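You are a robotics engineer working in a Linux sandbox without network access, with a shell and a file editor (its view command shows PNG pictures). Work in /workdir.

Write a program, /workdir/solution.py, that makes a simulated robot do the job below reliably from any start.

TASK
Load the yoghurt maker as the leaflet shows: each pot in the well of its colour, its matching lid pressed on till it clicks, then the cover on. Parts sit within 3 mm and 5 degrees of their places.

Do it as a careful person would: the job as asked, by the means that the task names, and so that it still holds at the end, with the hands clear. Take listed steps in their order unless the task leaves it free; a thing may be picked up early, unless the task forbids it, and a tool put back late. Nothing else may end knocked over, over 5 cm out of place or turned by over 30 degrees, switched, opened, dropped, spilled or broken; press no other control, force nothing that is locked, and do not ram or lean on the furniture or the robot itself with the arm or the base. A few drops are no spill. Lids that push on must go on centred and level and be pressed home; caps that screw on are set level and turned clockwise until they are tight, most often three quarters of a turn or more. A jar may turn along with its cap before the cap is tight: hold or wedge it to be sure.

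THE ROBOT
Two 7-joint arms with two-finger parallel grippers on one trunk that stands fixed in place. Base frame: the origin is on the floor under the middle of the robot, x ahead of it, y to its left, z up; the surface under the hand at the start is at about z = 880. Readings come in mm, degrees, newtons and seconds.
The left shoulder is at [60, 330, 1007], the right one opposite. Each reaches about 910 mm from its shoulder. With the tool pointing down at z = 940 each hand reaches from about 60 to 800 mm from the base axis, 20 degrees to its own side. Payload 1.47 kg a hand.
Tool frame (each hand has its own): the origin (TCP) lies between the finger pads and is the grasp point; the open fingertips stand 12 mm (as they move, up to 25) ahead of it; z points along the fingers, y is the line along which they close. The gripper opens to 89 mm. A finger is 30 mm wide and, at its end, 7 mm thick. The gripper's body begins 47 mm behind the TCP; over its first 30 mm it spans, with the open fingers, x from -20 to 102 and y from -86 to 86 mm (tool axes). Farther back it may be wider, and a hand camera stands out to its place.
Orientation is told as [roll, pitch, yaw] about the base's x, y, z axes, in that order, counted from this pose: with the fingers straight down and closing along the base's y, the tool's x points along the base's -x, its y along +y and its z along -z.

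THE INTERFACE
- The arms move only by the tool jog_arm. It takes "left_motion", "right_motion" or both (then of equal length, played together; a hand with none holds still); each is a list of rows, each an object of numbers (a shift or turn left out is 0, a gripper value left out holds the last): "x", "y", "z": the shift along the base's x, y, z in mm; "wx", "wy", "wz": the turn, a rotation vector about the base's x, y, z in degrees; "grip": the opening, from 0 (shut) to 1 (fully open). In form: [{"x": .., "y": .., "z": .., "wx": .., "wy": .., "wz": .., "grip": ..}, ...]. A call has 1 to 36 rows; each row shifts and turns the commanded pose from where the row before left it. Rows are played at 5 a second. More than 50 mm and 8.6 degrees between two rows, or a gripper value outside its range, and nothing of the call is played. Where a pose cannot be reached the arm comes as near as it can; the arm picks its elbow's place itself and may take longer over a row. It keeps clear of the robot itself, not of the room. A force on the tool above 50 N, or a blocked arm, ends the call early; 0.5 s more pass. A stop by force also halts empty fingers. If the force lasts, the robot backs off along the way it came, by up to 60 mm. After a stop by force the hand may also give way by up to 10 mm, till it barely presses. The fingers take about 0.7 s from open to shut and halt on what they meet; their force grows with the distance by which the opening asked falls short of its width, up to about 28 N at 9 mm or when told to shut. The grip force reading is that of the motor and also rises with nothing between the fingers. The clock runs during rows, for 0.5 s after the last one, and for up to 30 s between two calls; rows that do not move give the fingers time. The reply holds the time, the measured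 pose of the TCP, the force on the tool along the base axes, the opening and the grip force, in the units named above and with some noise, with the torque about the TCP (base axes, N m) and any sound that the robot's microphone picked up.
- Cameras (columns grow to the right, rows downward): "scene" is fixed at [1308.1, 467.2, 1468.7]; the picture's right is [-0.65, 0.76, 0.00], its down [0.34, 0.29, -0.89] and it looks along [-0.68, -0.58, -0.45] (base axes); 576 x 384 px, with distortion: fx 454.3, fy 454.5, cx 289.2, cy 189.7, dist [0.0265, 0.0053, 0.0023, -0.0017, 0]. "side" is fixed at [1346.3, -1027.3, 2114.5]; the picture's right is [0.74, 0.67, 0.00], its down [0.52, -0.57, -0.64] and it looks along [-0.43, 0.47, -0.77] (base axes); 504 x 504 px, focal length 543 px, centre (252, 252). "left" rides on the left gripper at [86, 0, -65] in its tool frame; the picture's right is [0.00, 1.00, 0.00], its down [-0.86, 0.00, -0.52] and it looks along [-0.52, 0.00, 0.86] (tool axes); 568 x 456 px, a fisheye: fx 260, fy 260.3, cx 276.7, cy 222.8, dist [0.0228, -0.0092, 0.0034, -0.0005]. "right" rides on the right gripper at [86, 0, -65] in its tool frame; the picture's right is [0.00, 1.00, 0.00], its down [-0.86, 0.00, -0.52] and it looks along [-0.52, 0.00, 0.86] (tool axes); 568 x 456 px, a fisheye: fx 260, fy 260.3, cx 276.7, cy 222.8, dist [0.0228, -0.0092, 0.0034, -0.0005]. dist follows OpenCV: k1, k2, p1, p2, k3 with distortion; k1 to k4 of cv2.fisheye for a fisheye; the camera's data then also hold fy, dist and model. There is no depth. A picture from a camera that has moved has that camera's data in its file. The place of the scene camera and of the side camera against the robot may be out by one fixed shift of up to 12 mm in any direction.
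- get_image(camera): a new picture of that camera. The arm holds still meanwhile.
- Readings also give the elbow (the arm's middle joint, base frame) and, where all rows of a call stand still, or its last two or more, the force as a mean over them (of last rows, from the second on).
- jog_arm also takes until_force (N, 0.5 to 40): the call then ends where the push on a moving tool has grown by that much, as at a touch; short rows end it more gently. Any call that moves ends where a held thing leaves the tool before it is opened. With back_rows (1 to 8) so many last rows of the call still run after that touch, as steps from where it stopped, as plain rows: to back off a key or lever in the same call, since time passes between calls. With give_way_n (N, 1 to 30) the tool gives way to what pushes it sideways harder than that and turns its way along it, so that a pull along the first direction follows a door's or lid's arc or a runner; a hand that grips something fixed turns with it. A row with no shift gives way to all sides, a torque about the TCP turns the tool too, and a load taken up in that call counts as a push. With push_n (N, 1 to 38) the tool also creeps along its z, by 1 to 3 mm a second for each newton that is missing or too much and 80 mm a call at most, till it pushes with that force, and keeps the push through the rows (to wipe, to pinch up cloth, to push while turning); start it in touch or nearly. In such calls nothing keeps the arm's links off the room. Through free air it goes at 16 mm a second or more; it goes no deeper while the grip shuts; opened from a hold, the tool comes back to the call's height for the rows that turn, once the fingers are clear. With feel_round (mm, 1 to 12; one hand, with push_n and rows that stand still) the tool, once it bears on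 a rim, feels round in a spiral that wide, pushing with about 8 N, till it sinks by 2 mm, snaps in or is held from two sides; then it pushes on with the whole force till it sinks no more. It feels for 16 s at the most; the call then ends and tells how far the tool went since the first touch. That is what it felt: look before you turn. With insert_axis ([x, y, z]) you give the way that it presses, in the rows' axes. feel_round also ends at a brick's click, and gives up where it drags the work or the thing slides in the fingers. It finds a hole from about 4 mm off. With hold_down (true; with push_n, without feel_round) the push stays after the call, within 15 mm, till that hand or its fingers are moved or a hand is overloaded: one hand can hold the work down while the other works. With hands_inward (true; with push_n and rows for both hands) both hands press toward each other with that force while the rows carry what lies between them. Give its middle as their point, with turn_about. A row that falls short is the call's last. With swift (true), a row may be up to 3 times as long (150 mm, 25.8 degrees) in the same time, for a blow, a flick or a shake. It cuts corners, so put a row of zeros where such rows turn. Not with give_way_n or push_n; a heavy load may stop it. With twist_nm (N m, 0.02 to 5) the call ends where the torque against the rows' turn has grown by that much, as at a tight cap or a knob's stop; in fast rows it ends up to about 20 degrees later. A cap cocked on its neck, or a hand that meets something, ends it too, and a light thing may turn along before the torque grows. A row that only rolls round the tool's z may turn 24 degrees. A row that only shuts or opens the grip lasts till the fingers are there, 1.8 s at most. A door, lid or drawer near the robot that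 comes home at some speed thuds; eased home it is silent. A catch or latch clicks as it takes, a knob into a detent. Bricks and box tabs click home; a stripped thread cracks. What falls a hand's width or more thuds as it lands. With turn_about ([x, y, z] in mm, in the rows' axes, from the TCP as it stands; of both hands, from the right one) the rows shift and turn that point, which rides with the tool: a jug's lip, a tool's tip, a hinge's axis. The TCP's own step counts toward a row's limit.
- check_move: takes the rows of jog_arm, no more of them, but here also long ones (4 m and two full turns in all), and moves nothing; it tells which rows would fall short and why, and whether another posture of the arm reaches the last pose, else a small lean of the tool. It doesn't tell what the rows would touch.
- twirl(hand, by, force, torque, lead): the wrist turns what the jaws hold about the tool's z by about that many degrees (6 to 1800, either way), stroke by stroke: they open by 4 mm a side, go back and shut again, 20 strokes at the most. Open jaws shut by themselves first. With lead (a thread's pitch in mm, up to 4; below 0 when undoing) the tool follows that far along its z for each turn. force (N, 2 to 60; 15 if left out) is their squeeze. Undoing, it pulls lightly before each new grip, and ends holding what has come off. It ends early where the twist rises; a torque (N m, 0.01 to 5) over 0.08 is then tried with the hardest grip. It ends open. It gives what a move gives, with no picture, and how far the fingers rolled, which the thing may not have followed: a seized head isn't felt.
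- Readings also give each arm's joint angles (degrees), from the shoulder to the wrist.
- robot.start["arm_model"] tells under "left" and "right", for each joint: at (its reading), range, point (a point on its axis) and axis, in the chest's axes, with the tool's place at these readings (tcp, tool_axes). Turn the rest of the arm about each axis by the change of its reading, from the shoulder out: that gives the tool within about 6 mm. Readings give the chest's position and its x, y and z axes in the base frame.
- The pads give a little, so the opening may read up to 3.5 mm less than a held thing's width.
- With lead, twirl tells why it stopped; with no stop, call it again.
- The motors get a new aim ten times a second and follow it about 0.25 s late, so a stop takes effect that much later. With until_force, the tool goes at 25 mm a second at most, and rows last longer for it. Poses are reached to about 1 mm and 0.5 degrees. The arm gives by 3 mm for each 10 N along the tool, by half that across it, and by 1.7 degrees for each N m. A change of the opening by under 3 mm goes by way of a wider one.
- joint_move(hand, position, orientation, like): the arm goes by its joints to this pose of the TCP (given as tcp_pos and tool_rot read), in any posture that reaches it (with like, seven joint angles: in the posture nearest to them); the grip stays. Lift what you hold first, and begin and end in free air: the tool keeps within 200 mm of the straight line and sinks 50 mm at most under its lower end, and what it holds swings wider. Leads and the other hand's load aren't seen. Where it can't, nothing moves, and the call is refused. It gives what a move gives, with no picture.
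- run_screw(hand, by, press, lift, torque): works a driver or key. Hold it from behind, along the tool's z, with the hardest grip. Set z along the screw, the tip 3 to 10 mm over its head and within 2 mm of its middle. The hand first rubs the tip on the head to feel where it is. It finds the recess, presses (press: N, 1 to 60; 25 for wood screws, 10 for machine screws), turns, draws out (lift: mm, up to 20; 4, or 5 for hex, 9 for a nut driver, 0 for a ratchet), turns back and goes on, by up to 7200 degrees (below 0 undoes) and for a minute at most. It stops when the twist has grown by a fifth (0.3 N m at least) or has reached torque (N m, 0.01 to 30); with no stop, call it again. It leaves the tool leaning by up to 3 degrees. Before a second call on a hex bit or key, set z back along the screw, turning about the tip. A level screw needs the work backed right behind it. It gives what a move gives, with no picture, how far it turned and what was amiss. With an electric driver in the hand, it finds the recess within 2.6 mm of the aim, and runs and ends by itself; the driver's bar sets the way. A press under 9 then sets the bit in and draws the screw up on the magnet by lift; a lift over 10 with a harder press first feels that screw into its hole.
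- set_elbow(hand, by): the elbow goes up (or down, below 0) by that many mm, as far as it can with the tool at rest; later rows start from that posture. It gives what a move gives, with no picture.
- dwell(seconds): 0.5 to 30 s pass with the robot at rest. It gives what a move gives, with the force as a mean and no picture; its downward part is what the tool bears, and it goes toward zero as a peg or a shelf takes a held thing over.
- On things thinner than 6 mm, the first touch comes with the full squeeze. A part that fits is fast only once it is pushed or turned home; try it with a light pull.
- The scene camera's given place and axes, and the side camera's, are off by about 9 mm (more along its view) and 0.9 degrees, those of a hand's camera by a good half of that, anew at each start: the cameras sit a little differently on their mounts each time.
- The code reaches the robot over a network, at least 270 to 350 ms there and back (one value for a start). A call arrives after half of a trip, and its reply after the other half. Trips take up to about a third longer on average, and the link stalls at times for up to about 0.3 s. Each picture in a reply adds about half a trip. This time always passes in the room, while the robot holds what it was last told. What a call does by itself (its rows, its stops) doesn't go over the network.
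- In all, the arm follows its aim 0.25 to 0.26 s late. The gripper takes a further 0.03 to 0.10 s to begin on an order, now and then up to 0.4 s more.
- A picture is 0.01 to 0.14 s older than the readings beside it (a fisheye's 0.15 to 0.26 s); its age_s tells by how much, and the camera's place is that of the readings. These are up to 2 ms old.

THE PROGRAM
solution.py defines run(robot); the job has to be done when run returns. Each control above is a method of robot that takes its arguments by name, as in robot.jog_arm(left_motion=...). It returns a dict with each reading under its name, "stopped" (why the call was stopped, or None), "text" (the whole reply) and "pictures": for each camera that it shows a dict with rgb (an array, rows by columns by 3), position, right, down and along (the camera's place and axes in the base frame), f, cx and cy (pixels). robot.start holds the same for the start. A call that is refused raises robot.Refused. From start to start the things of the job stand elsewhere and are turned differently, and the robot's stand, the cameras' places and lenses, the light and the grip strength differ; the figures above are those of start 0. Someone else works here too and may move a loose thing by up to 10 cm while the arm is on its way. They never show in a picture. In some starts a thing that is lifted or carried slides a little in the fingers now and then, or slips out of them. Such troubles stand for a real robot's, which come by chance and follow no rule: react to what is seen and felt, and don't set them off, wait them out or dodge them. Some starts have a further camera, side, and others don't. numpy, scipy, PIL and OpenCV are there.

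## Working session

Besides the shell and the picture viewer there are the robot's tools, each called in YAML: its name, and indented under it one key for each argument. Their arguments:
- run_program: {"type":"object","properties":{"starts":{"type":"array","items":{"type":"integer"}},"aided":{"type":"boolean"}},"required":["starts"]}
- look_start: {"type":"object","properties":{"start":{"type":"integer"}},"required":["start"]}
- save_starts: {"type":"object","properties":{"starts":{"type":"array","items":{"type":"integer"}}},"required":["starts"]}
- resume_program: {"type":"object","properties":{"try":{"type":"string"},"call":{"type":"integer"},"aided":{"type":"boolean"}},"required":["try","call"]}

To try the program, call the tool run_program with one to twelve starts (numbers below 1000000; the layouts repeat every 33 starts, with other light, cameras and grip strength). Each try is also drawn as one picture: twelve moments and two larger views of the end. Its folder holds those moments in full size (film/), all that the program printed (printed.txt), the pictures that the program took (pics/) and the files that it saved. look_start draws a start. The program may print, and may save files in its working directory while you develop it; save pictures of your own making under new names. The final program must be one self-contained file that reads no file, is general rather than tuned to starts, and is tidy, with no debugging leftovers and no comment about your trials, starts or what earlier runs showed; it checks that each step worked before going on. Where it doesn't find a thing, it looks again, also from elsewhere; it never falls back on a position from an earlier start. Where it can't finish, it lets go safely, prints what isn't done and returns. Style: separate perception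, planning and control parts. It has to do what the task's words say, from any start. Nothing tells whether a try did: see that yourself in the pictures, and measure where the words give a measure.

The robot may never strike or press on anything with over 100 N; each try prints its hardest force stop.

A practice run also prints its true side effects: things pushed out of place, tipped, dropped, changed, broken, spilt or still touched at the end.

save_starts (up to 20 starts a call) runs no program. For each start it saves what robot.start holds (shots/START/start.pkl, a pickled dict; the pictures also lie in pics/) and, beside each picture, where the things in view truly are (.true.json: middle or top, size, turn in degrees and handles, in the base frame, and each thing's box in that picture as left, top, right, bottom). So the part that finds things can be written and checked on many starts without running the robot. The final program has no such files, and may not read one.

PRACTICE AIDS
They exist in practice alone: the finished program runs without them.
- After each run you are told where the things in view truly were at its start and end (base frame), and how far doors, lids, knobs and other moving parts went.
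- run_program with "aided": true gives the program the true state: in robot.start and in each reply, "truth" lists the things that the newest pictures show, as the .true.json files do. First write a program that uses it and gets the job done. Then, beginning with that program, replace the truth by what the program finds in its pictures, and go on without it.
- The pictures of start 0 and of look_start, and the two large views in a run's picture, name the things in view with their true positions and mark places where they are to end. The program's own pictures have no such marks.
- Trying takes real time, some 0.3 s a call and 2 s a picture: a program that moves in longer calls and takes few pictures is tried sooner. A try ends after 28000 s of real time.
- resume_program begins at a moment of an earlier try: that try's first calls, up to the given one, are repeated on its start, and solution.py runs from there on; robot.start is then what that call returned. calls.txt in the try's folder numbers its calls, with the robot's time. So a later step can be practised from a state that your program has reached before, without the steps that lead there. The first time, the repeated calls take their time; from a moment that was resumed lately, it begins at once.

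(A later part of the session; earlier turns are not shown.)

```bash
cd /workdir; cat src/p0_head.py src/p1_see.py
```

```text
"""Load a yoghurt maker: six pots into their wells, six lids pressed on, then the cover.

Lengths are in mm, angles in degrees, forces in N; poses are in the robot's base frame.
"""
import copy
from contextlib import suppress
from dataclasses import astuple, dataclass, field, replace
from itertools import product

import cv2
import numpy as np
from scipy import ndimage
from scipy.optimize import least_squares, linear_sum_assignment
from scipy.spatial import ConvexHull
from scipy.spatial.transform import Rotation

# ======================================================================================
# The things and the robot
# ======================================================================================

LEAFLET_GROUPS = (("yellow", "red", "white"), ("brown", "blue", "green"))
COLOURS = LEAFLET_GROUPS[0] + LEAFLET_GROUPS[1]

BENCH_GUESS = 880.0
BOARD_THICKNESS = 9.0
WORK_AREA = (220.0, 860.0, -720.0, 440.0)      # x from, x to, y from, y to
MAKER_AREA = (350.0, 780.0, -520.0, 100.0)
HANDOVER_AREA = (300.0, 460.0, -170.0, 170.0)  # both hands reach here with the fingers straight down

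# The maker; heights count from the bench.
MAKER_RADIUS, RIM_INNER_RADIUS, RIM_HEIGHT = 112.0, 106.7, 50.0
DECK_HEIGHT, WELL_FLOOR_HEIGHT = 44.0, 24.0
WELL_CIRCLE, RING_RADIUS, WELL_RADIUS = 72.0, 35.3, 30.0
LID_SEAT = 61.0  # from a pot's foot to the lower edge of its closed lid

UP = np.array([0.0, 0.0, 1.0])
FINGERS_DOWN = np.diag([-1.0, 1.0, -1.0])
FULL_OPENING = 88.9


def turn(vector):
    """Rotation matrix of a rotation vector in degrees."""
    return Rotation.from_rotvec(np.array(vector, float), degrees=True).as_matrix()


def turn_vector(matrix):
    return Rotation.from_matrix(matrix).as_rotvec(degrees=True)


def heading(angle):
    """Level unit vector(s) at an angle from the base's x."""
    a = np.radians(angle)
    return np.stack([np.cos(a), np.sin(a), np.zeros_like(a)], -1)


def bearing(vector):
    return float(np.degrees(np.arctan2(vector[1], vector[0])))


def level_distance(a, b):
    return float(np.hypot(a[0] - b[0], a[1] - b[1]))


def tilt_of(axis):
    return float(np.degrees(np.arccos(np.clip(axis[2], -1.0, 1.0))))


def tilt_to(axis):
    """The smallest rotation that takes the vertical to an axis."""
    hinge = np.cross(UP, axis)
    return turn(hinge / max(np.linalg.norm(hinge), 1e-9) * tilt_of(axis))


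def fingertip_lead(gap):
    """How far the fingertips stand ahead of the TCP: the fingers swing on 55 mm links."""
    return float(np.sqrt(55.0 ** 2 - (gap / 2 - 9.0) ** 2) - 30.0)


@dataclass
class Pose:
    pos: np.ndarray
    rot: np.ndarray = field(default_factory=lambda: np.eye(3))

    def apply(self, points):
        return np.asarray(points, float) @ self.rot.T + self.pos

    def __mul__(self, other):
        return Pose(self.apply(other.pos), self.rot @ other.rot)

    def inverse(self):
        return Pose(-self.pos @ self.rot, self.rot.T)

    def shifted(self, by):
        return Pose(self.pos + by, self.rot)

    def raised(self, by):
        return self.shifted(UP * by)

    def at_height(self, z):
        return self.raised(z - self.pos[2])

    def is_near(self, other, distance, angle):
        return (np.linalg.norm(self.pos - other.pos) < distance
                and np.linalg.norm(turn_vector(self.rot @ other.rot.T)) < angle)

    @property
    def axis(self):
        return self.rot[:, 2]


def spun(yaw):
    return Pose(np.zeros(3), turn(UP * yaw))


@dataclass(frozen=True)
class Column:
    """An upright cylinder: the room that a thing takes up."""
    x: float
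    y: float
    radius: float
    bottom: float
    top: float

    def contains(self, point):
        return level_distance(point, (self.x, self.y)) < self.radius + 10.0 and self.bottom < point[2] < self.top - 8.0


# ======================================================================================
# Perception
# ======================================================================================

CAMERA_ON_TOOL = Pose(np.array([86.3, 0.0, -65.3]), turn([0.0, -31.27, 0.0]) @ turn(UP * 90.0))
FAIR_FIT = 0.45     # the least share of an outline that must lie on edges
SURE_FIT = 0.6      # the same for calibrating a camera
WEAK_FIT = 0.3      # the same where a part shows just where it was expected
WORST_COLOUR = 3.5  # the most by which a colour may mismatch
HUES = {"red": (0.0, 8.0), "brown": (19.0, 7.0), "yellow": (50.0, 9.0),
        "green": (115.0, 25.0), "blue": (222.0, 25.0)}  # middle, spread
ALL, NEAR, FAR = 0, 1, -1  # the arc of a circle that shows as an edge, as the camera sees it


def colour_misses(image, colour):
    """How unlike a named colour each pixel is; up to about 1.5 for a match."""
    hue, saturation, value = cv2.split(cv2.cvtColor(image, cv2.COLOR_RGB2HSV))
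    if not colour:
        return np.zeros_like(hue)
    if colour == "white":
        return saturation / 0.1 + np.maximum(90.0 - value, 0.0) / 15.0
    centre, width = HUES[colour]
    off_hue = np.abs((hue - centre + 180.0) % 360.0 - 180.0) / width
    return off_hue + np.maximum(0.28 - saturation, 0.0) / 0.05 + np.maximum(40.0 - value, 0.0) / 6.0


def colour_mismatch(samples, colour):
    """The same for samples of one surface, of which print or glare may have paled many."""
    if len(samples) < 10:
        return 2.5
    return float(np.quantile(colour_misses(samples[None], colour), 0.5 if colour == "white" else 0.3))


class Outline:
    """The circular edges of a thing, as points with outward normals in its own frame."""

    def __init__(self, circles):
        """circles: (x, y, z, radius, the arc that shows)."""
        points, normals, arcs = [], [], []
        for x, y, z, radius, arc in circles:
            count = 96 if radius > 60 else 40
            out = heading(np.arange(count) * 360.0 / count)
            points.append(np.array([x, y, z]) + radius * out)
            normals.append(out)
            arcs.append(np.full(count, arc))
        self.points, self.normals = np.concatenate(points), np.concatenate(normals)
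        self.arcs, self.axis = np.concatenate(arcs), UP

    def posed(self, pose):
        outline = copy.copy(self)
        outline.points, outline.normals, outline.axis = pose.apply(self.points), self.normals @ pose.rot.T, pose.axis
        return outline

    def thinned(self, count):
        outline, every = copy.copy(self), max(len(self.points) // count, 1)
        outline.points, outline.normals, outline.arcs = self.points[::every], self.normals[::every], self.arcs[::every]
        return outline


def round_outline(*circles):
    return Outline([(0.0, 0.0, z, radius, arc) for z, radius, arc in circles])


def arc_shows(arc, facing):
    """facing: cosine between a wall's normal and the way to the camera."""
    return (arc == ALL) | ((arc == NEAR) & (facing > 0.15)) | ((arc == FAR) & (facing < 0.0))


class View:
    """A picture of a hand's fisheye camera, with the camera's place and the tool's."""

    def __init__(self, picture, gap, mount):
        self.picture, self.gap = picture, gap
        self.smooth = cv2.GaussianBlur(np.asarray(picture["rgb"], np.float32), (0, 0), 0.7)
        self.focal = np.array([picture["f"], picture.get("fy", picture["f"])], float)
        self.centre = np.array([picture["cx"], picture["cy"]], float)
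        self.distortion = np.asarray(picture.get("dist", np.zeros(4)), float)
        u, _, vt = np.linalg.svd(np.array([picture[k] for k in ("right", "down", "along")], float).T)
        self.told = Pose(np.array(picture["position"], float), u @ vt)
        self.tool = self.told * CAMERA_ON_TOOL.inverse()
        self.camera = self.mounted(mount).camera
        self.open = self._open_pixels()

    def mounted(self, mount):
        """This view with the camera shifted and turned on its mount."""
        view = copy.copy(self)
        view.camera = self.told * Pose(np.asarray(mount[:3], float), turn(mount[3:]))
        return view

    def project(self, points):
        q = (np.asarray(points, float) - self.camera.pos) @ self.camera.rot
        off_axis = np.maximum(np.hypot(q[..., 0], q[..., 1]), 1e-9)
        angle = np.arctan2(off_axis, q[..., 2])
        a2, k = angle ** 2, self.distortion
        bent = angle * (1 + a2 * (k[0] + a2 * (k[1] + a2 * (k[2] + a2 * k[3]))))
        return q[..., :2] * (bent / off_axis)[..., None] * self.focal + self.centre

    def _open_pixels(self):
        """1 where the picture shows the room, 0 on the gripper and outside the lens."""
        rows, cols = self.smooth.shape[:2]
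        v, u = np.mgrid[:rows, :cols]
        mask = (np.hypot(u - self.centre[0], v - self.centre[1]) < 1.08 * self.focal[0]).astype(np.uint8)
        mask[v > self.centre[1] + 0.58 * self.focal[1]] = 0
        tip, inner = fingertip_lead(self.gap), self.gap / 2
        for side in (-1, 1):
            for sections in (((tip + 1, 8), (tip - 45, 20)), ((tip - 45, 30), (-62, 70))):
                corners = [(x, side * (inner + y), z) for z, thickness in sections
                           for x in (-16, 0, 16) for y in (-0.5, thickness)]
                hull = cv2.convexHull(np.round(self.project(self.tool.apply(corners))).astype(np.int32))
                cv2.fillConvexPoly(mask, hull, 0)
        mask[[0, -1]] = mask[:, [0, -1]] = 0
        return cv2.erode(mask, np.ones((3, 3), np.uint8))

    @staticmethod
    def sample(image, pixels, method=cv2.INTER_LINEAR):
        grid = np.asarray(pixels, np.float32)
        if grid.ndim == 3:
            return cv2.remap(image, grid, None, method)
        return cv2.remap(image, grid[None], None, method)[0]

    def shows(self, points, blockers=()):
        """Which points are in the open part of the picture and behind none of the columns."""
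        seen = self.sample(self.open, self.project(points), cv2.INTER_NEAREST) > 0
        rays = self.camera.pos - points
        rise = np.maximum(rays[..., 2], 1e-6)
        for column in blockers:
            offset = np.array([column.x, column.y]) - points[..., :2]
            first = np.maximum((column.bottom - points[..., 2]) / rise, 0.0)
            last = (column.top - points[..., 2]) / rise
            along = (offset * rays[..., :2]).sum(-1) / np.maximum((rays[..., :2] ** 2).sum(-1), 1e-6)
            miss = np.linalg.norm(offset - rays[..., :2] * np.clip(along, first, last)[..., None], axis=-1)
            seen &= (last <= first) | (miss > column.radius)
        return seen

    def facing(self, points, normals):
        rays = self.camera.pos - points
        return (rays * normals).sum(-1) / np.linalg.norm(rays, axis=-1)

    def colours_at(self, points, normals, blockers=(), arcs=ALL):
        """The colours of those points that show."""
        seen = self.shows(points, blockers) & arc_shows(arcs, self.facing(points, normals) - 0.15)
        return self.sample(self.smooth, self.project(points))[seen]


class Grid:
    """A level raster over a box (x0, x1, y0, y1): x grows along a row, y from row to row."""

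    def __init__(self, box, step):
        self.step, self.origin = step, np.array([box[0], box[2]], float)
        self.x = np.arange(box[0], box[1] + step / 2, step, dtype=np.float32)
        self.y = np.arange(box[2], box[3] + step / 2, step, dtype=np.float32)

    def points(self, z):
        x, y = np.meshgrid(self.x, self.y)
        return np.stack([x, y, np.full_like(x, z)], -1)


def widened(box, by):
    return box[0] - by, box[1] + by, box[2] - by, box[3] + by


def box_round(point, reach):
    return widened((point[0], point[0], point[1], point[1]), reach)


def tiles(box, size):
    """The box cut into equal boxes of at most this size."""
    x, y = (np.linspace(low, high, int(np.ceil((high - low) / size - 1e-6)) + 1) for low, high in (box[:2], box[2:]))
    return [(*xs, *ys) for xs, ys in product(zip(x, x[1:]), zip(y, y[1:]))]


def gradients(image):
    return [cv2.Sobel(image, cv2.CV_32F, *order, scale=1 / 8) for order in ((1, 0), (0, 1))]


class EdgeMap:
    """A view laid flat on a level plane, as the strength of its edges in each direction.

    With a colour, only the edges near that colour count.
    """

    DIRECTIONS = 16

    def __init__(self, view, box, z, step=2.0, colour=""):
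        self.view, self.z, self.grid = view, z, Grid(box, step)
        points = self.grid.points(z)
        pixels = view.project(points)
        flat = view.sample(view.smooth, pixels)
        rays = view.camera.pos - points
        steep = rays[..., 2] > 0.42 * np.linalg.norm(rays, axis=-1)
        shown = (view.sample(view.open, pixels, cv2.INTER_NEAREST) * steep).astype(np.float32)
        flat = cv2.GaussianBlur(flat, (0, 0), 0.7)
        counted = shown * ndimage.maximum_filter(colour_misses(flat, colour) < 1.3, int(34.0 / step))
        gx, gy = gradients(flat)
        xx, xy, yy = (gx * gx).sum(-1), (gx * gy).sum(-1), (gy * gy).sum(-1)
        self.layers = []  # for each direction: the strength, and where the picture shows the plane
        for c, s, _ in heading(np.arange(self.DIRECTIONS) * 180.0 / self.DIRECTIONS).tolist():
            across = np.sqrt(np.maximum(c * c * xx + 2 * c * s * xy + s * s * yy, 0))
            along = np.sqrt(np.maximum(s * s * xx - 2 * c * s * xy + c * c * yy, 0))
            self.layers.append(np.dstack([counted * np.maximum(across - 1.5 * along, 0) / (across + 6.0), shown]))

    def match(self, outline, grid, z):
        """For an outline at each place of the grid: edge evidence, and the share that shows.

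        The grid must be small if the outline is tilted, for then its edges' directions depend on the place.
        """
        eye, size = self.view.camera.pos, (len(grid.x), len(grid.y))
        rays = (eye - grid.points(z)).astype(np.float32).transpose(2, 0, 1)
        facing = np.tensordot(outline.normals.astype(np.float32), rays, 1)
        facing -= (outline.normals * outline.points).sum(-1)[:, None, None]
        facing /= np.linalg.norm(rays - outline.points.mean(0)[:, None, None], axis=0)
        due = arc_shows(outline.arcs[:, None, None], facing)
        across = np.cross(np.cross(outline.axis, outline.normals), rays.mean((1, 2)) - outline.points)
        directions = np.round(np.arctan2(across[:, 1], across[:, 0]) / np.pi * self.DIRECTIONS).astype(int)
        scales = (eye[2] - self.z) / (eye[2] - z - outline.points[:, 2:])
        shifts = eye[:2] + (grid.origin + outline.points[:, :2] - eye[:2]) * scales - self.grid.origin
        warps = np.dstack([np.eye(2) * scales[..., None] * grid.step, shifts]) / self.grid.step
        sums = np.zeros((*size[::-1], 2), np.float32)
        for k in np.nonzero(due.any((1, 2)))[0]:
            layer = self.layers[directions[k] % self.DIRECTIONS]
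            flat = cv2.warpAffine(layer, warps[k], size, flags=cv2.INTER_LINEAR | cv2.WARP_INVERSE_MAP)
            cv2.accumulate(flat, sums, due[k].view(np.uint8))
        evidence, shown, expected = sums[..., 0], sums[..., 1], due.sum(0)
        return evidence / np.maximum(shown, 0.6 * expected + 1e-6), shown / np.maximum(expected, 1)


def match_all(maps, outline, grid, levels):
    """For each level, the mean edge evidence over the maps that show the outline."""
    total = weight = count = 0.0
    for edge_map in maps:
        evidence, share = np.stack([edge_map.match(outline, grid, z) for z in levels], 1)
        counts = np.clip((share - 0.3) / 0.5, 0, 1)
        total, weight, count = total + evidence * counts, weight + counts, count + 1
    return total / np.maximum(weight, min(count, 1.5))


def peaks(score, grid, count, spacing):
    """The highest local maxima of a score, as (score, x, y)."""
    size = 2 * int(spacing / grid.step) + 1
    rows, cols = np.nonzero((score == ndimage.maximum_filter(score, size)) & (score > 0))
    found = [(float(score[r, c]), float(grid.x[c]), float(grid.y[r])) for r, c in zip(rows, cols)]
    return sorted(found, reverse=True)[:count]


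@dataclass
class Edges:
    """Edge pixels found near an outline in one view."""
    points: np.ndarray
    pixels: np.ndarray
    normals: np.ndarray
    sought: int

    def misses(self, view, pose):
        return ((view.project(pose.apply(self.points)) - self.pixels) * self.normals).sum(-1)


def find_edges(view, outline, pose, window, blockers=()):
    """Look for the strongest edge across each point of an outline, within a window in pixels."""
    points, normals = pose.apply(outline.points), outline.normals @ pose.rot.T
    used = arc_shows(outline.arcs, view.facing(points, normals)) & view.shows(points, blockers)
    if not used.any():
        return Edges(np.zeros((0, 3)), np.zeros((0, 2)), np.zeros((0, 2)), 0)
    points, normals = points[used], normals[used]
    pixels = view.project(points)
    along = view.project(points + 0.1 * np.cross(pose.axis, normals)) - pixels
    along /= np.linalg.norm(along, axis=1, keepdims=True)
    across = along[:, ::-1] * [1, -1]
    steps = np.arange(-window - 2, window + 2.01, 0.5)
    line = pixels[:, None] + across[:, None] * steps[:, None]
    left, middle, right = (view.sample(view.smooth, line + k * along[:, None]) for k in (-1, 0, 1))
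    slope = ndimage.gaussian_filter1d((left + middle + right) / 3, 1.2, axis=1, order=1) * 2
    strength = np.linalg.norm(slope, axis=-1)
    askew = np.linalg.norm(right - left, axis=-1) / 2
    peak = np.zeros(strength.shape, bool)
    peak[:, 3:-3] = ((strength[:, 3:-3] >= strength[:, 2:-4]) & (strength[:, 3:-3] > strength[:, 4:-2]))
    peak &= (strength > 1.5) & (strength > 1.7 * askew)
    best = np.argmax(peak * np.sqrt(strength) * np.exp(-0.5 * (steps / window) ** 2), axis=1)
    rows = np.nonzero(peak[np.arange(len(best)), best])[0]
    before, at, after = (strength[rows, best[rows] + k] for k in (-1, 0, 1))
    offset = steps[best[rows]] + 0.25 * (before - after) / (before - 2 * at + after)
    return Edges(outline.points[used][rows], pixels[rows] + across[rows] * offset[:, None],
                 across[rows], int(used.sum()))


def fit_outline(outline, model, spread, windows, blockers=(), start=None):
    """Fit parameters so that an outline lies on the pictures' edges.

    model(parameters) gives a list of (view, pose); spread is how far each parameter is
    expected to stray from zero. Returns the parameters and the share of the outline that
    has an edge on it.
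    """
    spread = np.asarray(spread, float)
    values = np.zeros(len(spread)) if start is None else np.asarray(start, float)
    for window in windows:
        found = [find_edges(view, outline, pose, window, blockers) for view, pose in model(values)]
        for _ in range(3):
            def misses(v):
                return np.concatenate([e.misses(*placed) for e, placed in zip(found, model(v))])
            miss = misses(values)
            slopes = np.stack([(misses(values + 0.01 * unit) - miss) / 0.01 for unit in np.eye(len(values))], 1)
            weighted = slopes.T / (1 + (miss / (0.35 * window)) ** 2) ** 2
            values = values - np.linalg.solve(weighted @ slopes + np.diag(spread ** -2.0),
                                              weighted @ miss + values / spread ** 2)
    hits = sought = 0
    for view, pose in model(values):
        edges = find_edges(view, outline, pose, 2.0, blockers)
        hits, sought = hits + int((np.abs(edges.misses(view, pose)) < 1.2).sum()), sought + edges.sought
    return values, hits / max(sought, 30)


# ---- the maker

RIM = [(0.0, 0.0, RIM_HEIGHT, MAKER_RADIUS, FAR), (0.0, 0.0, RIM_HEIGHT, RIM_INNER_RADIUS, ALL),
       (0.0, 0.0, DECK_HEIGHT, RIM_INNER_RADIUS, FAR)]
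WELL_OFFSETS = WELL_CIRCLE * heading(np.arange(6) * 60.0)
RINGS = [(x, y, DECK_HEIGHT, RING_RADIUS, ALL) for x, y, _ in WELL_OFFSETS]
WELL_MOUTHS = [(x, y, DECK_HEIGHT, WELL_RADIUS, ALL) for x, y, _ in WELL_OFFSETS]
RIM_OUTLINE, WELLS_OUTLINE = Outline(RIM).thinned(140), Outline(RINGS + WELL_MOUTHS).thinned(160)
MAKER_OUTLINE, MAKER_ALL_EDGES = Outline(RIM + RINGS), Outline(RIM + RINGS + WELL_MOUTHS)


def moved_on_bench(pose, dx, dy, spin, dz=0.0):
    return Pose(pose.pos + [dx, dy, dz], turn(UP * spin) @ pose.rot)


def search_maker(views, box, bench):
    """The place where a rim with six rings in it shows best; its yaw is told within a sixth of a turn."""
    maps = [EdgeMap(view, widened(box, 130), bench + DECK_HEIGHT) for view in views]
    grid, options = Grid(box, 3.0), []
    for _, x, y in peaks(match_all(maps, RIM_OUTLINE, grid, [bench])[0], grid, 4, 30):
        near = Grid(box_round((x, y), 12), 2.0)
        for yaw in np.arange(0.0, 60.0, 3.0):
            score = match_all(maps, WELLS_OUTLINE.posed(spun(yaw)), near, [bench])[0]
            options += [(*peak, yaw) for peak in peaks(score, near, 1, 30)]
    if not options:
        return None
    _, x, y, yaw = max(options)
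    return Pose(np.array([x, y, bench]), turn(UP * yaw))


def fit_maker(views, guess, blockers=(), height_spread=0.5):
    """The maker's pose near a guess, and the fit's quality."""
    def model(v):
        return [(view, moved_on_bench(guess, *v)) for view in views]
    spread = (10, 10, 5, height_spread)
    rough, _ = fit_outline(MAKER_ALL_EDGES, model, spread, (4, 3, 2), blockers)
    values, quality = fit_outline(MAKER_OUTLINE, model, spread, (2, 1.5), blockers, rough)
    return moved_on_bench(guess, *values), quality


def sight_maker(view, maker):
    """Where the maker seems to be to a camera whose mount is not known yet."""
    edge_map = EdgeMap(view, box_round(maker.pos, 170), maker.pos[2] + DECK_HEIGHT, 1.5)
    grid, levels = Grid(box_round(maker.pos, 36), 1.5), maker.pos[2] + np.arange(-20.0, 21.0, 4.0)
    scores = match_all([edge_map], MAKER_ALL_EDGES.thinned(250).posed(Pose(np.zeros(3), maker.rot)), grid, levels)
    options = [(*peak, z) for z, score in zip(levels, scores) for peak in peaks(score, grid, 1, 30)]
    fits = [fit_maker([view], Pose(np.array(place), maker.rot), height_spread=6.0)
            for _, *place in sorted(options, reverse=True)[:3]]
    return max(fits, key=lambda fit: fit[1], default=(maker, 0.0))


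def calibrate(views, maker, maker_spread):
    """Find how a camera sits on its mount from views of the maker; returns mount, maker and quality."""
    sightings = []
    for view in views:
        pose, quality = sight_maker(view, maker)
        if quality > 0.5:
            sightings.append((view, pose, view.shows(pose.apply(MAKER_OUTLINE.points))))
    if len(sightings) < 2:
        return np.zeros(6), maker, 0.0
    spread = np.r_[5.0, 5.0, 8.0, 0.6, 0.6, 0.6, maker_spread]

    def model(v):
        return [(view.mounted(v[:6]), moved_on_bench(maker, *v[6:])) for view, _, _ in sightings]

    def misses(v):
        return np.concatenate([v / spread] + [
            (moved.project(place.apply(MAKER_OUTLINE.points[seen]))
             - view.project(pose.apply(MAKER_OUTLINE.points[seen]))).ravel() / 4
            for (moved, place), (view, pose, seen) in zip(model(v), sightings)])

    rough = least_squares(misses, np.zeros(10), loss="soft_l1").x
    values, quality = fit_outline(MAKER_OUTLINE, model, spread, (3, 2, 1.5, 1.5), start=rough)
    return values[:6], moved_on_bench(maker, *values[6:]), quality
```

```bash
cd /workdir; cat src/p2_things.py
```

```text
def well_colours(views, maker):
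    """Each colour's well, as an offset in the maker's frame; None if the rings do not tell."""
    ring = (RING_RADIUS + WELL_RADIUS) / 2 * heading(np.arange(0.0, 360.0, 10.0)) + UP * DECK_HEIGHT
    seen = [np.concatenate([view.colours_at(maker.apply(ring + well), UP) for view in views]) for well in WELL_OFFSETS]
    mismatch = np.array([[colour_mismatch(samples, colour) for samples in seen] for colour in COLOURS])
    rows, cols = linear_sum_assignment(mismatch)
    if mismatch[rows, cols].max() > WORST_COLOUR:
        return None
    return {COLOURS[row]: WELL_OFFSETS[col] for row, col in zip(rows, cols)}


# ---- pots, lids and the cover

@dataclass(frozen=True, eq=False)
class Kind:
    """A sort of part. Heights count from its foot."""
    name: str
    bulk: tuple        # (radius, height) of the cylinders that it fills, the widest first, the tallest last
    grip_width: float
    tip_height: float  # where the fingertips end when it is gripped
    seat: float        # the foot's height over the bench when it is in place
    entry: float       # how far above its seat its way gets narrow
    perches: tuple     # the heights over the bench at which it may come to rest if it falls on the maker
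    steepest: float    # the most that it may be tilted after a fall and still be set right
    good_fit: float    # this share of its outline shows at a true fit only
    outline: Outline
    paint: Outline     # where its colour shows

    @property
    def radius(self):
        return self.bulk[0][0]

    @property
    def height(self):
        return self.bulk[-1][1]


POT = Kind(name="pot", bulk=((28.2, 72.0),), grip_width=56.0, tip_height=34.0,
           seat=WELL_FLOOR_HEIGHT, entry=20.0,
           perches=(WELL_FLOOR_HEIGHT, 34.0, DECK_HEIGHT), steepest=90.0, good_fit=0.8,
           outline=round_outline((67.0, 22.5, ALL), (52.0, 28.2, NEAR), (30.0, 28.2, NEAR)),
           paint=round_outline(*[(z, 28.2, NEAR) for z in (35.0, 39.0, 43.0, 47.0)]))
LID = Kind(name="lid", bulk=((29.1, 16.3),), grip_width=58.0, tip_height=3.0,
           seat=WELL_FLOOR_HEIGHT + LID_SEAT, entry=11.0,
           perches=(DECK_HEIGHT, 88.0, 98.0), steepest=45.0, good_fit=0.8,
           outline=round_outline((16.3, 27.5, ALL), (0.0, 29.1, NEAR)),
           paint=round_outline((16.3, 20.0, ALL), (5.0, 29.1, NEAR), (10.0, 29.1, NEAR)))
COVER = Kind(name="cover", bulk=((105.5, 70.5), (17.0, 94.4)), grip_width=34.0, tip_height=74.0,
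             seat=DECK_HEIGHT, entry=57.0,
             perches=(DECK_HEIGHT, 72.0, 101.0), steepest=30.0, good_fit=0.65,
             outline=round_outline((67.0, 105.5, FAR), (0.0, 105.5, NEAR), (0.0, 102.3, FAR),
                                   (94.4, 15.0, ALL), (70.5, 15.8, NEAR)),
             paint=round_outline((94.4, 8.0, ALL)))


def tipped(pose, dx, dy, dz, about_x, about_y, pivot):
    """A pose shifted, and tipped about its own x and y round a point at some height on its axis."""
    rot = tilt_to(pose.rot @ turn([about_x, about_y, 0.0])[:, 2])
    return Pose(pose.pos + [dx, dy, dz] + pivot * (pose.axis - rot[:, 2]), rot)


def fit_part(kind, views, guess, blockers=(), height_spread=4.0, tilt_spread=5.0, windows=(5, 3, 2, 1.5)):
    """A part's pose near a guess, and the fit's quality."""
    def model(v):
        pose = tipped(guess, *v, 0.7 * kind.height)
        return [(view, pose) for view in views]
    spread = (6.0, 6.0, height_spread, tilt_spread, tilt_spread)
    values, quality = fit_outline(kind.outline, model, spread, windows, blockers)
    return model(values)[0][1], quality


def fit_resting(kind, views, guess, blockers, bench):
    """A fit in several views; a part that nearly stands flat on the bench or the board is taken to do so."""
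    pose, quality = fit_part(kind, views, guess, blockers)
    level = bench + BOARD_THICKNESS * (pose.pos[2] > bench + BOARD_THICKNESS / 2)
    if tilt_of(pose.axis) > 5.5 or pose.pos[2] > level + 5.0:
        return pose, quality
    flat = Pose(pose.at_height(level).pos)
    return fit_part(kind, views, flat, blockers, height_spread=0.001, tilt_spread=0.001, windows=(3, 2, 1.5))


def best_fit(kind, views, guesses, blockers=(), **spreads):
    """The best fit from guesses in order of likelihood; after the first few, a good fit ends the search."""
    def merit(fit):
        return fit[1] - 0.3 * np.linalg.norm(fit[0].axis - guesses[0].axis)

    fits = []
    for guess in guesses:
        fits.append(fit_part(kind, views, guess, blockers, **spreads))
        if len(fits) >= 7 and max(fits, key=merit)[1] > kind.good_fit:
            break
    return max(fits, key=merit)


def search_parts(kind, views, box, levels, count):
    """The places where an outline shows best, standing on one of the levels."""
    maps = (EdgeMap(view, widened(box, kind.radius + 50), levels[0] + 0.7 * kind.height) for view in views)
    grid = Grid(box, 3.0)
    scores = match_all(maps, kind.outline.thinned(60), grid, levels)
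    found = []
    for score, x, y in peaks(scores.max(0), grid, count, 20):
        level = scores[:, np.searchsorted(grid.y, y), np.searchsorted(grid.x, x)].argmax()
        found.append((score, Pose(np.array([x, y, levels[level]]))))
    return found


def attitudes(kind):
    """Poses at all tilts up to the steepest, the closer the wider the part, with the foot's edge on the level 0."""
    step = 80.0 / np.sqrt(kind.radius)
    for tilt in np.arange(0.0, kind.steepest + 2.0, step):
        sway = np.sin(np.radians(tilt))
        for way in np.linspace(0.0, 360.0, max(round(360.0 * sway / step), 1), endpoint=False):
            yield Pose(UP * kind.radius * sway, turn(tilt * heading(way)))


def search_askew(part, views, box, levels):
    """The poses in which a part shows best within a small box, resting on one of the levels."""
    kind, grid, found = part.kind, Grid(box, 4.0), []
    wide = widened(box, kind.radius + kind.height + 30.0)
    maps = [EdgeMap(view, wide, levels[0] + 0.7 * kind.height, 2.5, part.colour) for view in views]
    for attitude in attitudes(kind):
        for z, score in zip(levels, match_all(maps, kind.outline.thinned(40).posed(attitude), grid, levels)):
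            found += [(peak, attitude.shifted([x, y, z])) for peak, x, y in peaks(score, grid, 4, 20)]
    return found


def nearest_views(views, box, z, count):
    """The views that show most of a box from nearby."""
    points = Grid(box, 20.0).points(z).reshape(-1, 3)
    return sorted(views, key=lambda v: -(v.shows(points) / ((v.camera.pos - points) ** 2).sum(-1)).sum())[:count]


def colour_of(kind, views, pose, blockers=()):
    """Samples of the colour of a part at this pose."""
    points, normals = pose.apply(kind.paint.points), kind.paint.normals @ pose.rot.T
    return np.concatenate([view.colours_at(points, normals, blockers, kind.paint.arcs) for view in views])


def bare_bench(views, bench):
    """Points of the hand-over area, and how far the plain bench reaches round each."""
    grid = Grid(widened(HANDOVER_AREA, 80), 2.0)
    points, slopes = grid.points(bench), []
    for view in views:
        flat = np.log(cv2.GaussianBlur(view.sample(view.smooth, view.project(points)), (0, 0), 1.5) + 20)
        slope = np.linalg.norm(np.dstack(gradients(flat)), axis=-1)
        slopes.append(np.ma.masked_array(slope, ~view.shows(points)))
    patches, _ = ndimage.label(np.ma.median(np.ma.stack(slopes), axis=0).filled(1.0) < 0.075)
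    bare = patches == np.bincount(patches[patches > 0], minlength=2)[1:].argmax() + 1
    inner = np.s_[40:-40:5, 40:-40:5]
    return points[inner].reshape(-1, 3), grid.step * ndimage.distance_transform_edt(bare)[inner].ravel()


@dataclass(eq=False)
class Part:
    kind: Kind
    colour: str = ""
    pose: Pose = None       # None while it is missing
    lost_at: Pose = None    # where it went missing
    clicked: bool = False
    placed: bool = False

    def __str__(self):
        return f"{self.colour} {self.kind.name}".strip()

    def lose(self, near):
        self.pose, self.lost_at = None, near

    def remoteness(self, pose):
        """1 for a pose near to where the part went missing; it grows with the distance beyond that."""
        return max(level_distance(self.lost_at.pos, pose.pos) / 180.0, 1.0) if self.lost_at else 1.0

    def columns(self):
        tilt, columns = np.radians(tilt_of(self.pose.axis)), []
        for radius, height in self.kind.bulk:
            x, y, z = self.pose.apply(UP * height / 2)
            up = height / 2 * abs(np.cos(tilt)) + radius * np.sin(tilt)
            out = min(radius + height / 2 * np.sin(tilt), np.hypot(radius, height / 2))
            columns.append(Column(x, y, out, z - up, z + up))
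        return columns


@dataclass
class Candidate:
    """Something in the pictures that may be a missing part."""
    pose: Pose
    quality: float
    evidence: float
    colours: np.ndarray

    def merit_as(self, part):
        """0 if it cannot be that part. Far from where the part went missing, only a sure fit will do."""
        remoteness = part.remoteness(self.pose)
        if self.quality < (SURE_FIT if remoteness > 1.0 else FAIR_FIT):
            return 0.0
        likeness = max(WORST_COLOUR - colour_mismatch(self.colours, part.colour), 0.0)
        return likeness * self.evidence / remoteness


def is_at(pose, goal):
    return np.linalg.norm(pose.pos - goal.pos) < 3.0 and tilt_of(pose.axis) < 3.0


class Scene:
    """What is known of the maker and the parts."""

    def __init__(self, maker, wells):
        self.maker, self.wells = maker, wells
        self.cover = Part(COVER)
        self.parts = [Part(kind, colour) for kind in (POT, LID) for colour in COLOURS] + [self.cover]
        self.spots = self.bare_reach = None

    @property
    def bench(self):
        return float(self.maker.pos[2])

    def goal(self, part):
        return Pose(self.maker.apply(self.wells.get(part.colour, 0.0) + UP * part.kind.seat))

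    def part_columns(self, without=()):
        return [column for part in self.parts if part.pose and part not in without for column in part.columns()]

    def columns(self, without=()):
        maker = Column(*self.maker.pos[:2], MAKER_RADIUS + 2.0, self.bench, self.bench + RIM_HEIGHT)
        return [maker] + self.part_columns(without)

    def missing(self, kind=None):
        return [part for part in self.parts if part.pose is None and kind in (None, part.kind)]

    def set_maker(self, maker):
        self.maker = maker
        for part in self.parts:
            if part.placed:
                part.pose = self.goal(part)

    def track_maker(self, views):
        """Refit the maker near its last place; False if it does not show there. The cover is clear."""
        maker, quality = fit_maker(views, self.maker, self.part_columns(without=[self.cover]))
        if quality > FAIR_FIT:
            self.set_maker(maker.at_height(self.bench))
        return quality > FAIR_FIT

    def find_maker(self, views):
        """Track the maker, or else search for it and take the turn nearest to its last one."""
        if self.track_maker(views):
            return True
        found = search_maker(views, box_round(self.maker.pos, 150), self.bench)
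        if found is None:
            return False
        spin = (bearing(found.rot[:, 0]) - bearing(self.maker.rot[:, 0]) + 30.0) % 60.0 - 30.0
        self.set_maker(moved_on_bench(self.maker, *(found.pos - self.maker.pos)[:2], spin))
        return self.track_maker(views)

    def find_parts(self, views):
        """Find the loose parts: where they last were, or else anywhere. Pots come first, for they hide lids."""
        for kind in (POT, LID, COVER):
            for part in self.parts:
                if part.kind is kind and part.pose and not part.placed:
                    self._confirm(part, views)
            if self.missing(kind):
                self._assign(self.missing(kind), self._on_bench(kind, views))
        self.spots, self.bare_reach = bare_bench(views, self.bench)

    def find_strays(self, views):
        """Search for missing parts that lie askew or on the maker. One that sits right in its place stays there."""
        for part in self.missing():
            self._assign([part], self._fallen(part, views))
            if part.pose and part.kind is LID:
                part.placed = part.clicked and level_distance(part.pose.pos, self.goal(part).pos) < 10.0
            elif part.pose:
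                part.placed = is_at(part.pose, self.goal(part))

    def _confirm(self, part, views):
        """Refit a part where it last was; if it is not there, it goes missing."""
        blockers = self.columns(without=[part] + self.under(part))
        part.pose, quality = fit_resting(part.kind, views, part.pose, blockers, self.bench)
        mismatch = colour_mismatch(colour_of(part.kind, views, part.pose, blockers), part.colour)
        if quality < FAIR_FIT or mismatch > WORST_COLOUR:
            part.lose(part.pose)

    def _on_bench(self, kind, views):
        """Candidates of a kind that stand on the bench or the board."""
        columns, found = self.columns(), []
        for score, guess in search_parts(kind, views, WORK_AREA, [self.bench, self.bench + BOARD_THICKNESS], 24):
            free = all(level_distance(guess.pos, (c.x, c.y)) > 0.75 * (c.radius + kind.radius) for c in columns)
            if free and score > 0.12 and len(found) < len(self.missing(kind)) + 3:
                pose, quality = fit_resting(kind, views, guess, columns, self.bench)
                if quality > FAIR_FIT:
                    found.append(Candidate(pose, quality, score * quality, colour_of(kind, views, pose, columns)))
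        return found

    def _fallen(self, part, views):
        """Candidates for a part that may lie askew, or on the maker."""
        kind, blockers, guesses, found = part.kind, self.columns(without=self.under(part)), [], []
        places = [(box, [BOARD_THICKNESS / 2]) for box in tiles(WORK_AREA, 220.0)]
        places += [(box, kind.perches) for box in tiles(box_round(self.maker.pos, 140), 140.0)]
        for box, levels in places:
            near = nearest_views(views, box, self.bench + levels[0], 7)
            guesses += search_askew(part, near, box, self.bench + np.array(levels))
        for _, guess in sorted(guesses, key=lambda guess: -guess[0] / part.remoteness(guess[1]))[:1500]:
            middle = guess.apply(UP * kind.height / 2)
            if len(found) >= 80 or any(column.contains(middle) for column in blockers):
                continue
            near = nearest_views(views, box_round(middle, 20), middle[2], 10)
            samples = colour_of(kind, near, guess, blockers)
            if len(samples) > 150 and np.median(colour_misses(samples[None], part.colour)) < 1.6:
                pose, quality = fit_part(kind, near, guess, blockers, height_spread=8.0, tilt_spread=10.0)
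                found.append(Candidate(pose, quality, quality, colour_of(kind, near, pose, blockers)))
        return [candidate for candidate in found if candidate.quality > FAIR_FIT + 0.05]

    @staticmethod
    def _assign(parts, candidates):
        merit = np.array([[candidate.merit_as(part) for candidate in candidates] for part in parts])
        for row, col in zip(*linear_sum_assignment(merit, maximize=True)):
            if merit[row, col] > 0.0:
                parts[row].pose = candidates[col].pose

    def sight(self, part, view, expected):
        """The part's pose, if it shows near where it is expected; one view cannot tell its height anew."""
        blockers = self.columns(without=[part] + self.under(part))
        guesses = [expected] + [expected.shifted(5.0 * way) for way in heading(np.arange(0.0, 360.0, 60.0))]
        tilt_spread = 0.1 + 0.15 * tilt_of(expected.axis)
        pose, quality = best_fit(part.kind, [view], guesses, blockers, height_spread=0.3, tilt_spread=tilt_spread)
        colour_fits = colour_mismatch(colour_of(part.kind, [view], pose, blockers), part.colour) < WORST_COLOUR
        if level_distance(pose.pos, expected.pos) < 3.0:
            return pose if quality > (WEAK_FIT if colour_fits else part.kind.good_fit) else None
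        return pose if colour_fits and quality > FAIR_FIT else None

    def under(self, part):
        """The parts that this one comes to sit on or round."""
        if part.kind is COVER:
            return [other for other in self.parts if other.placed]
        return [other for other in self.parts if other.placed and other.colour == part.colour]


def sight_in_hand(kind, view, expected):
    """A held part's pose, allowing for a slide or a swing between the pads."""
    ahead, hinge, _ = view.tool.rot.T
    slips = sorted(product(np.arange(-9.0, kind.height - kind.tip_height, 3.0), (0, 4, -4), (0, 8, -8, 16, -16)),
                   key=lambda slip: abs(slip[0]) + 3.0 * abs(slip[1]) + 1.5 * abs(slip[2]))
    guesses = [tipped(expected, *(ahead * aside - expected.axis * down), *(hinge @ expected.rot * swing)[:2],
                      kind.tip_height + 8.0) for down, aside, swing in slips]
    pose, quality = best_fit(kind, [view], guesses, tilt_spread=1.5, windows=(7, 4, 2, 1.5))
    return pose if quality > FAIR_FIT else None
```

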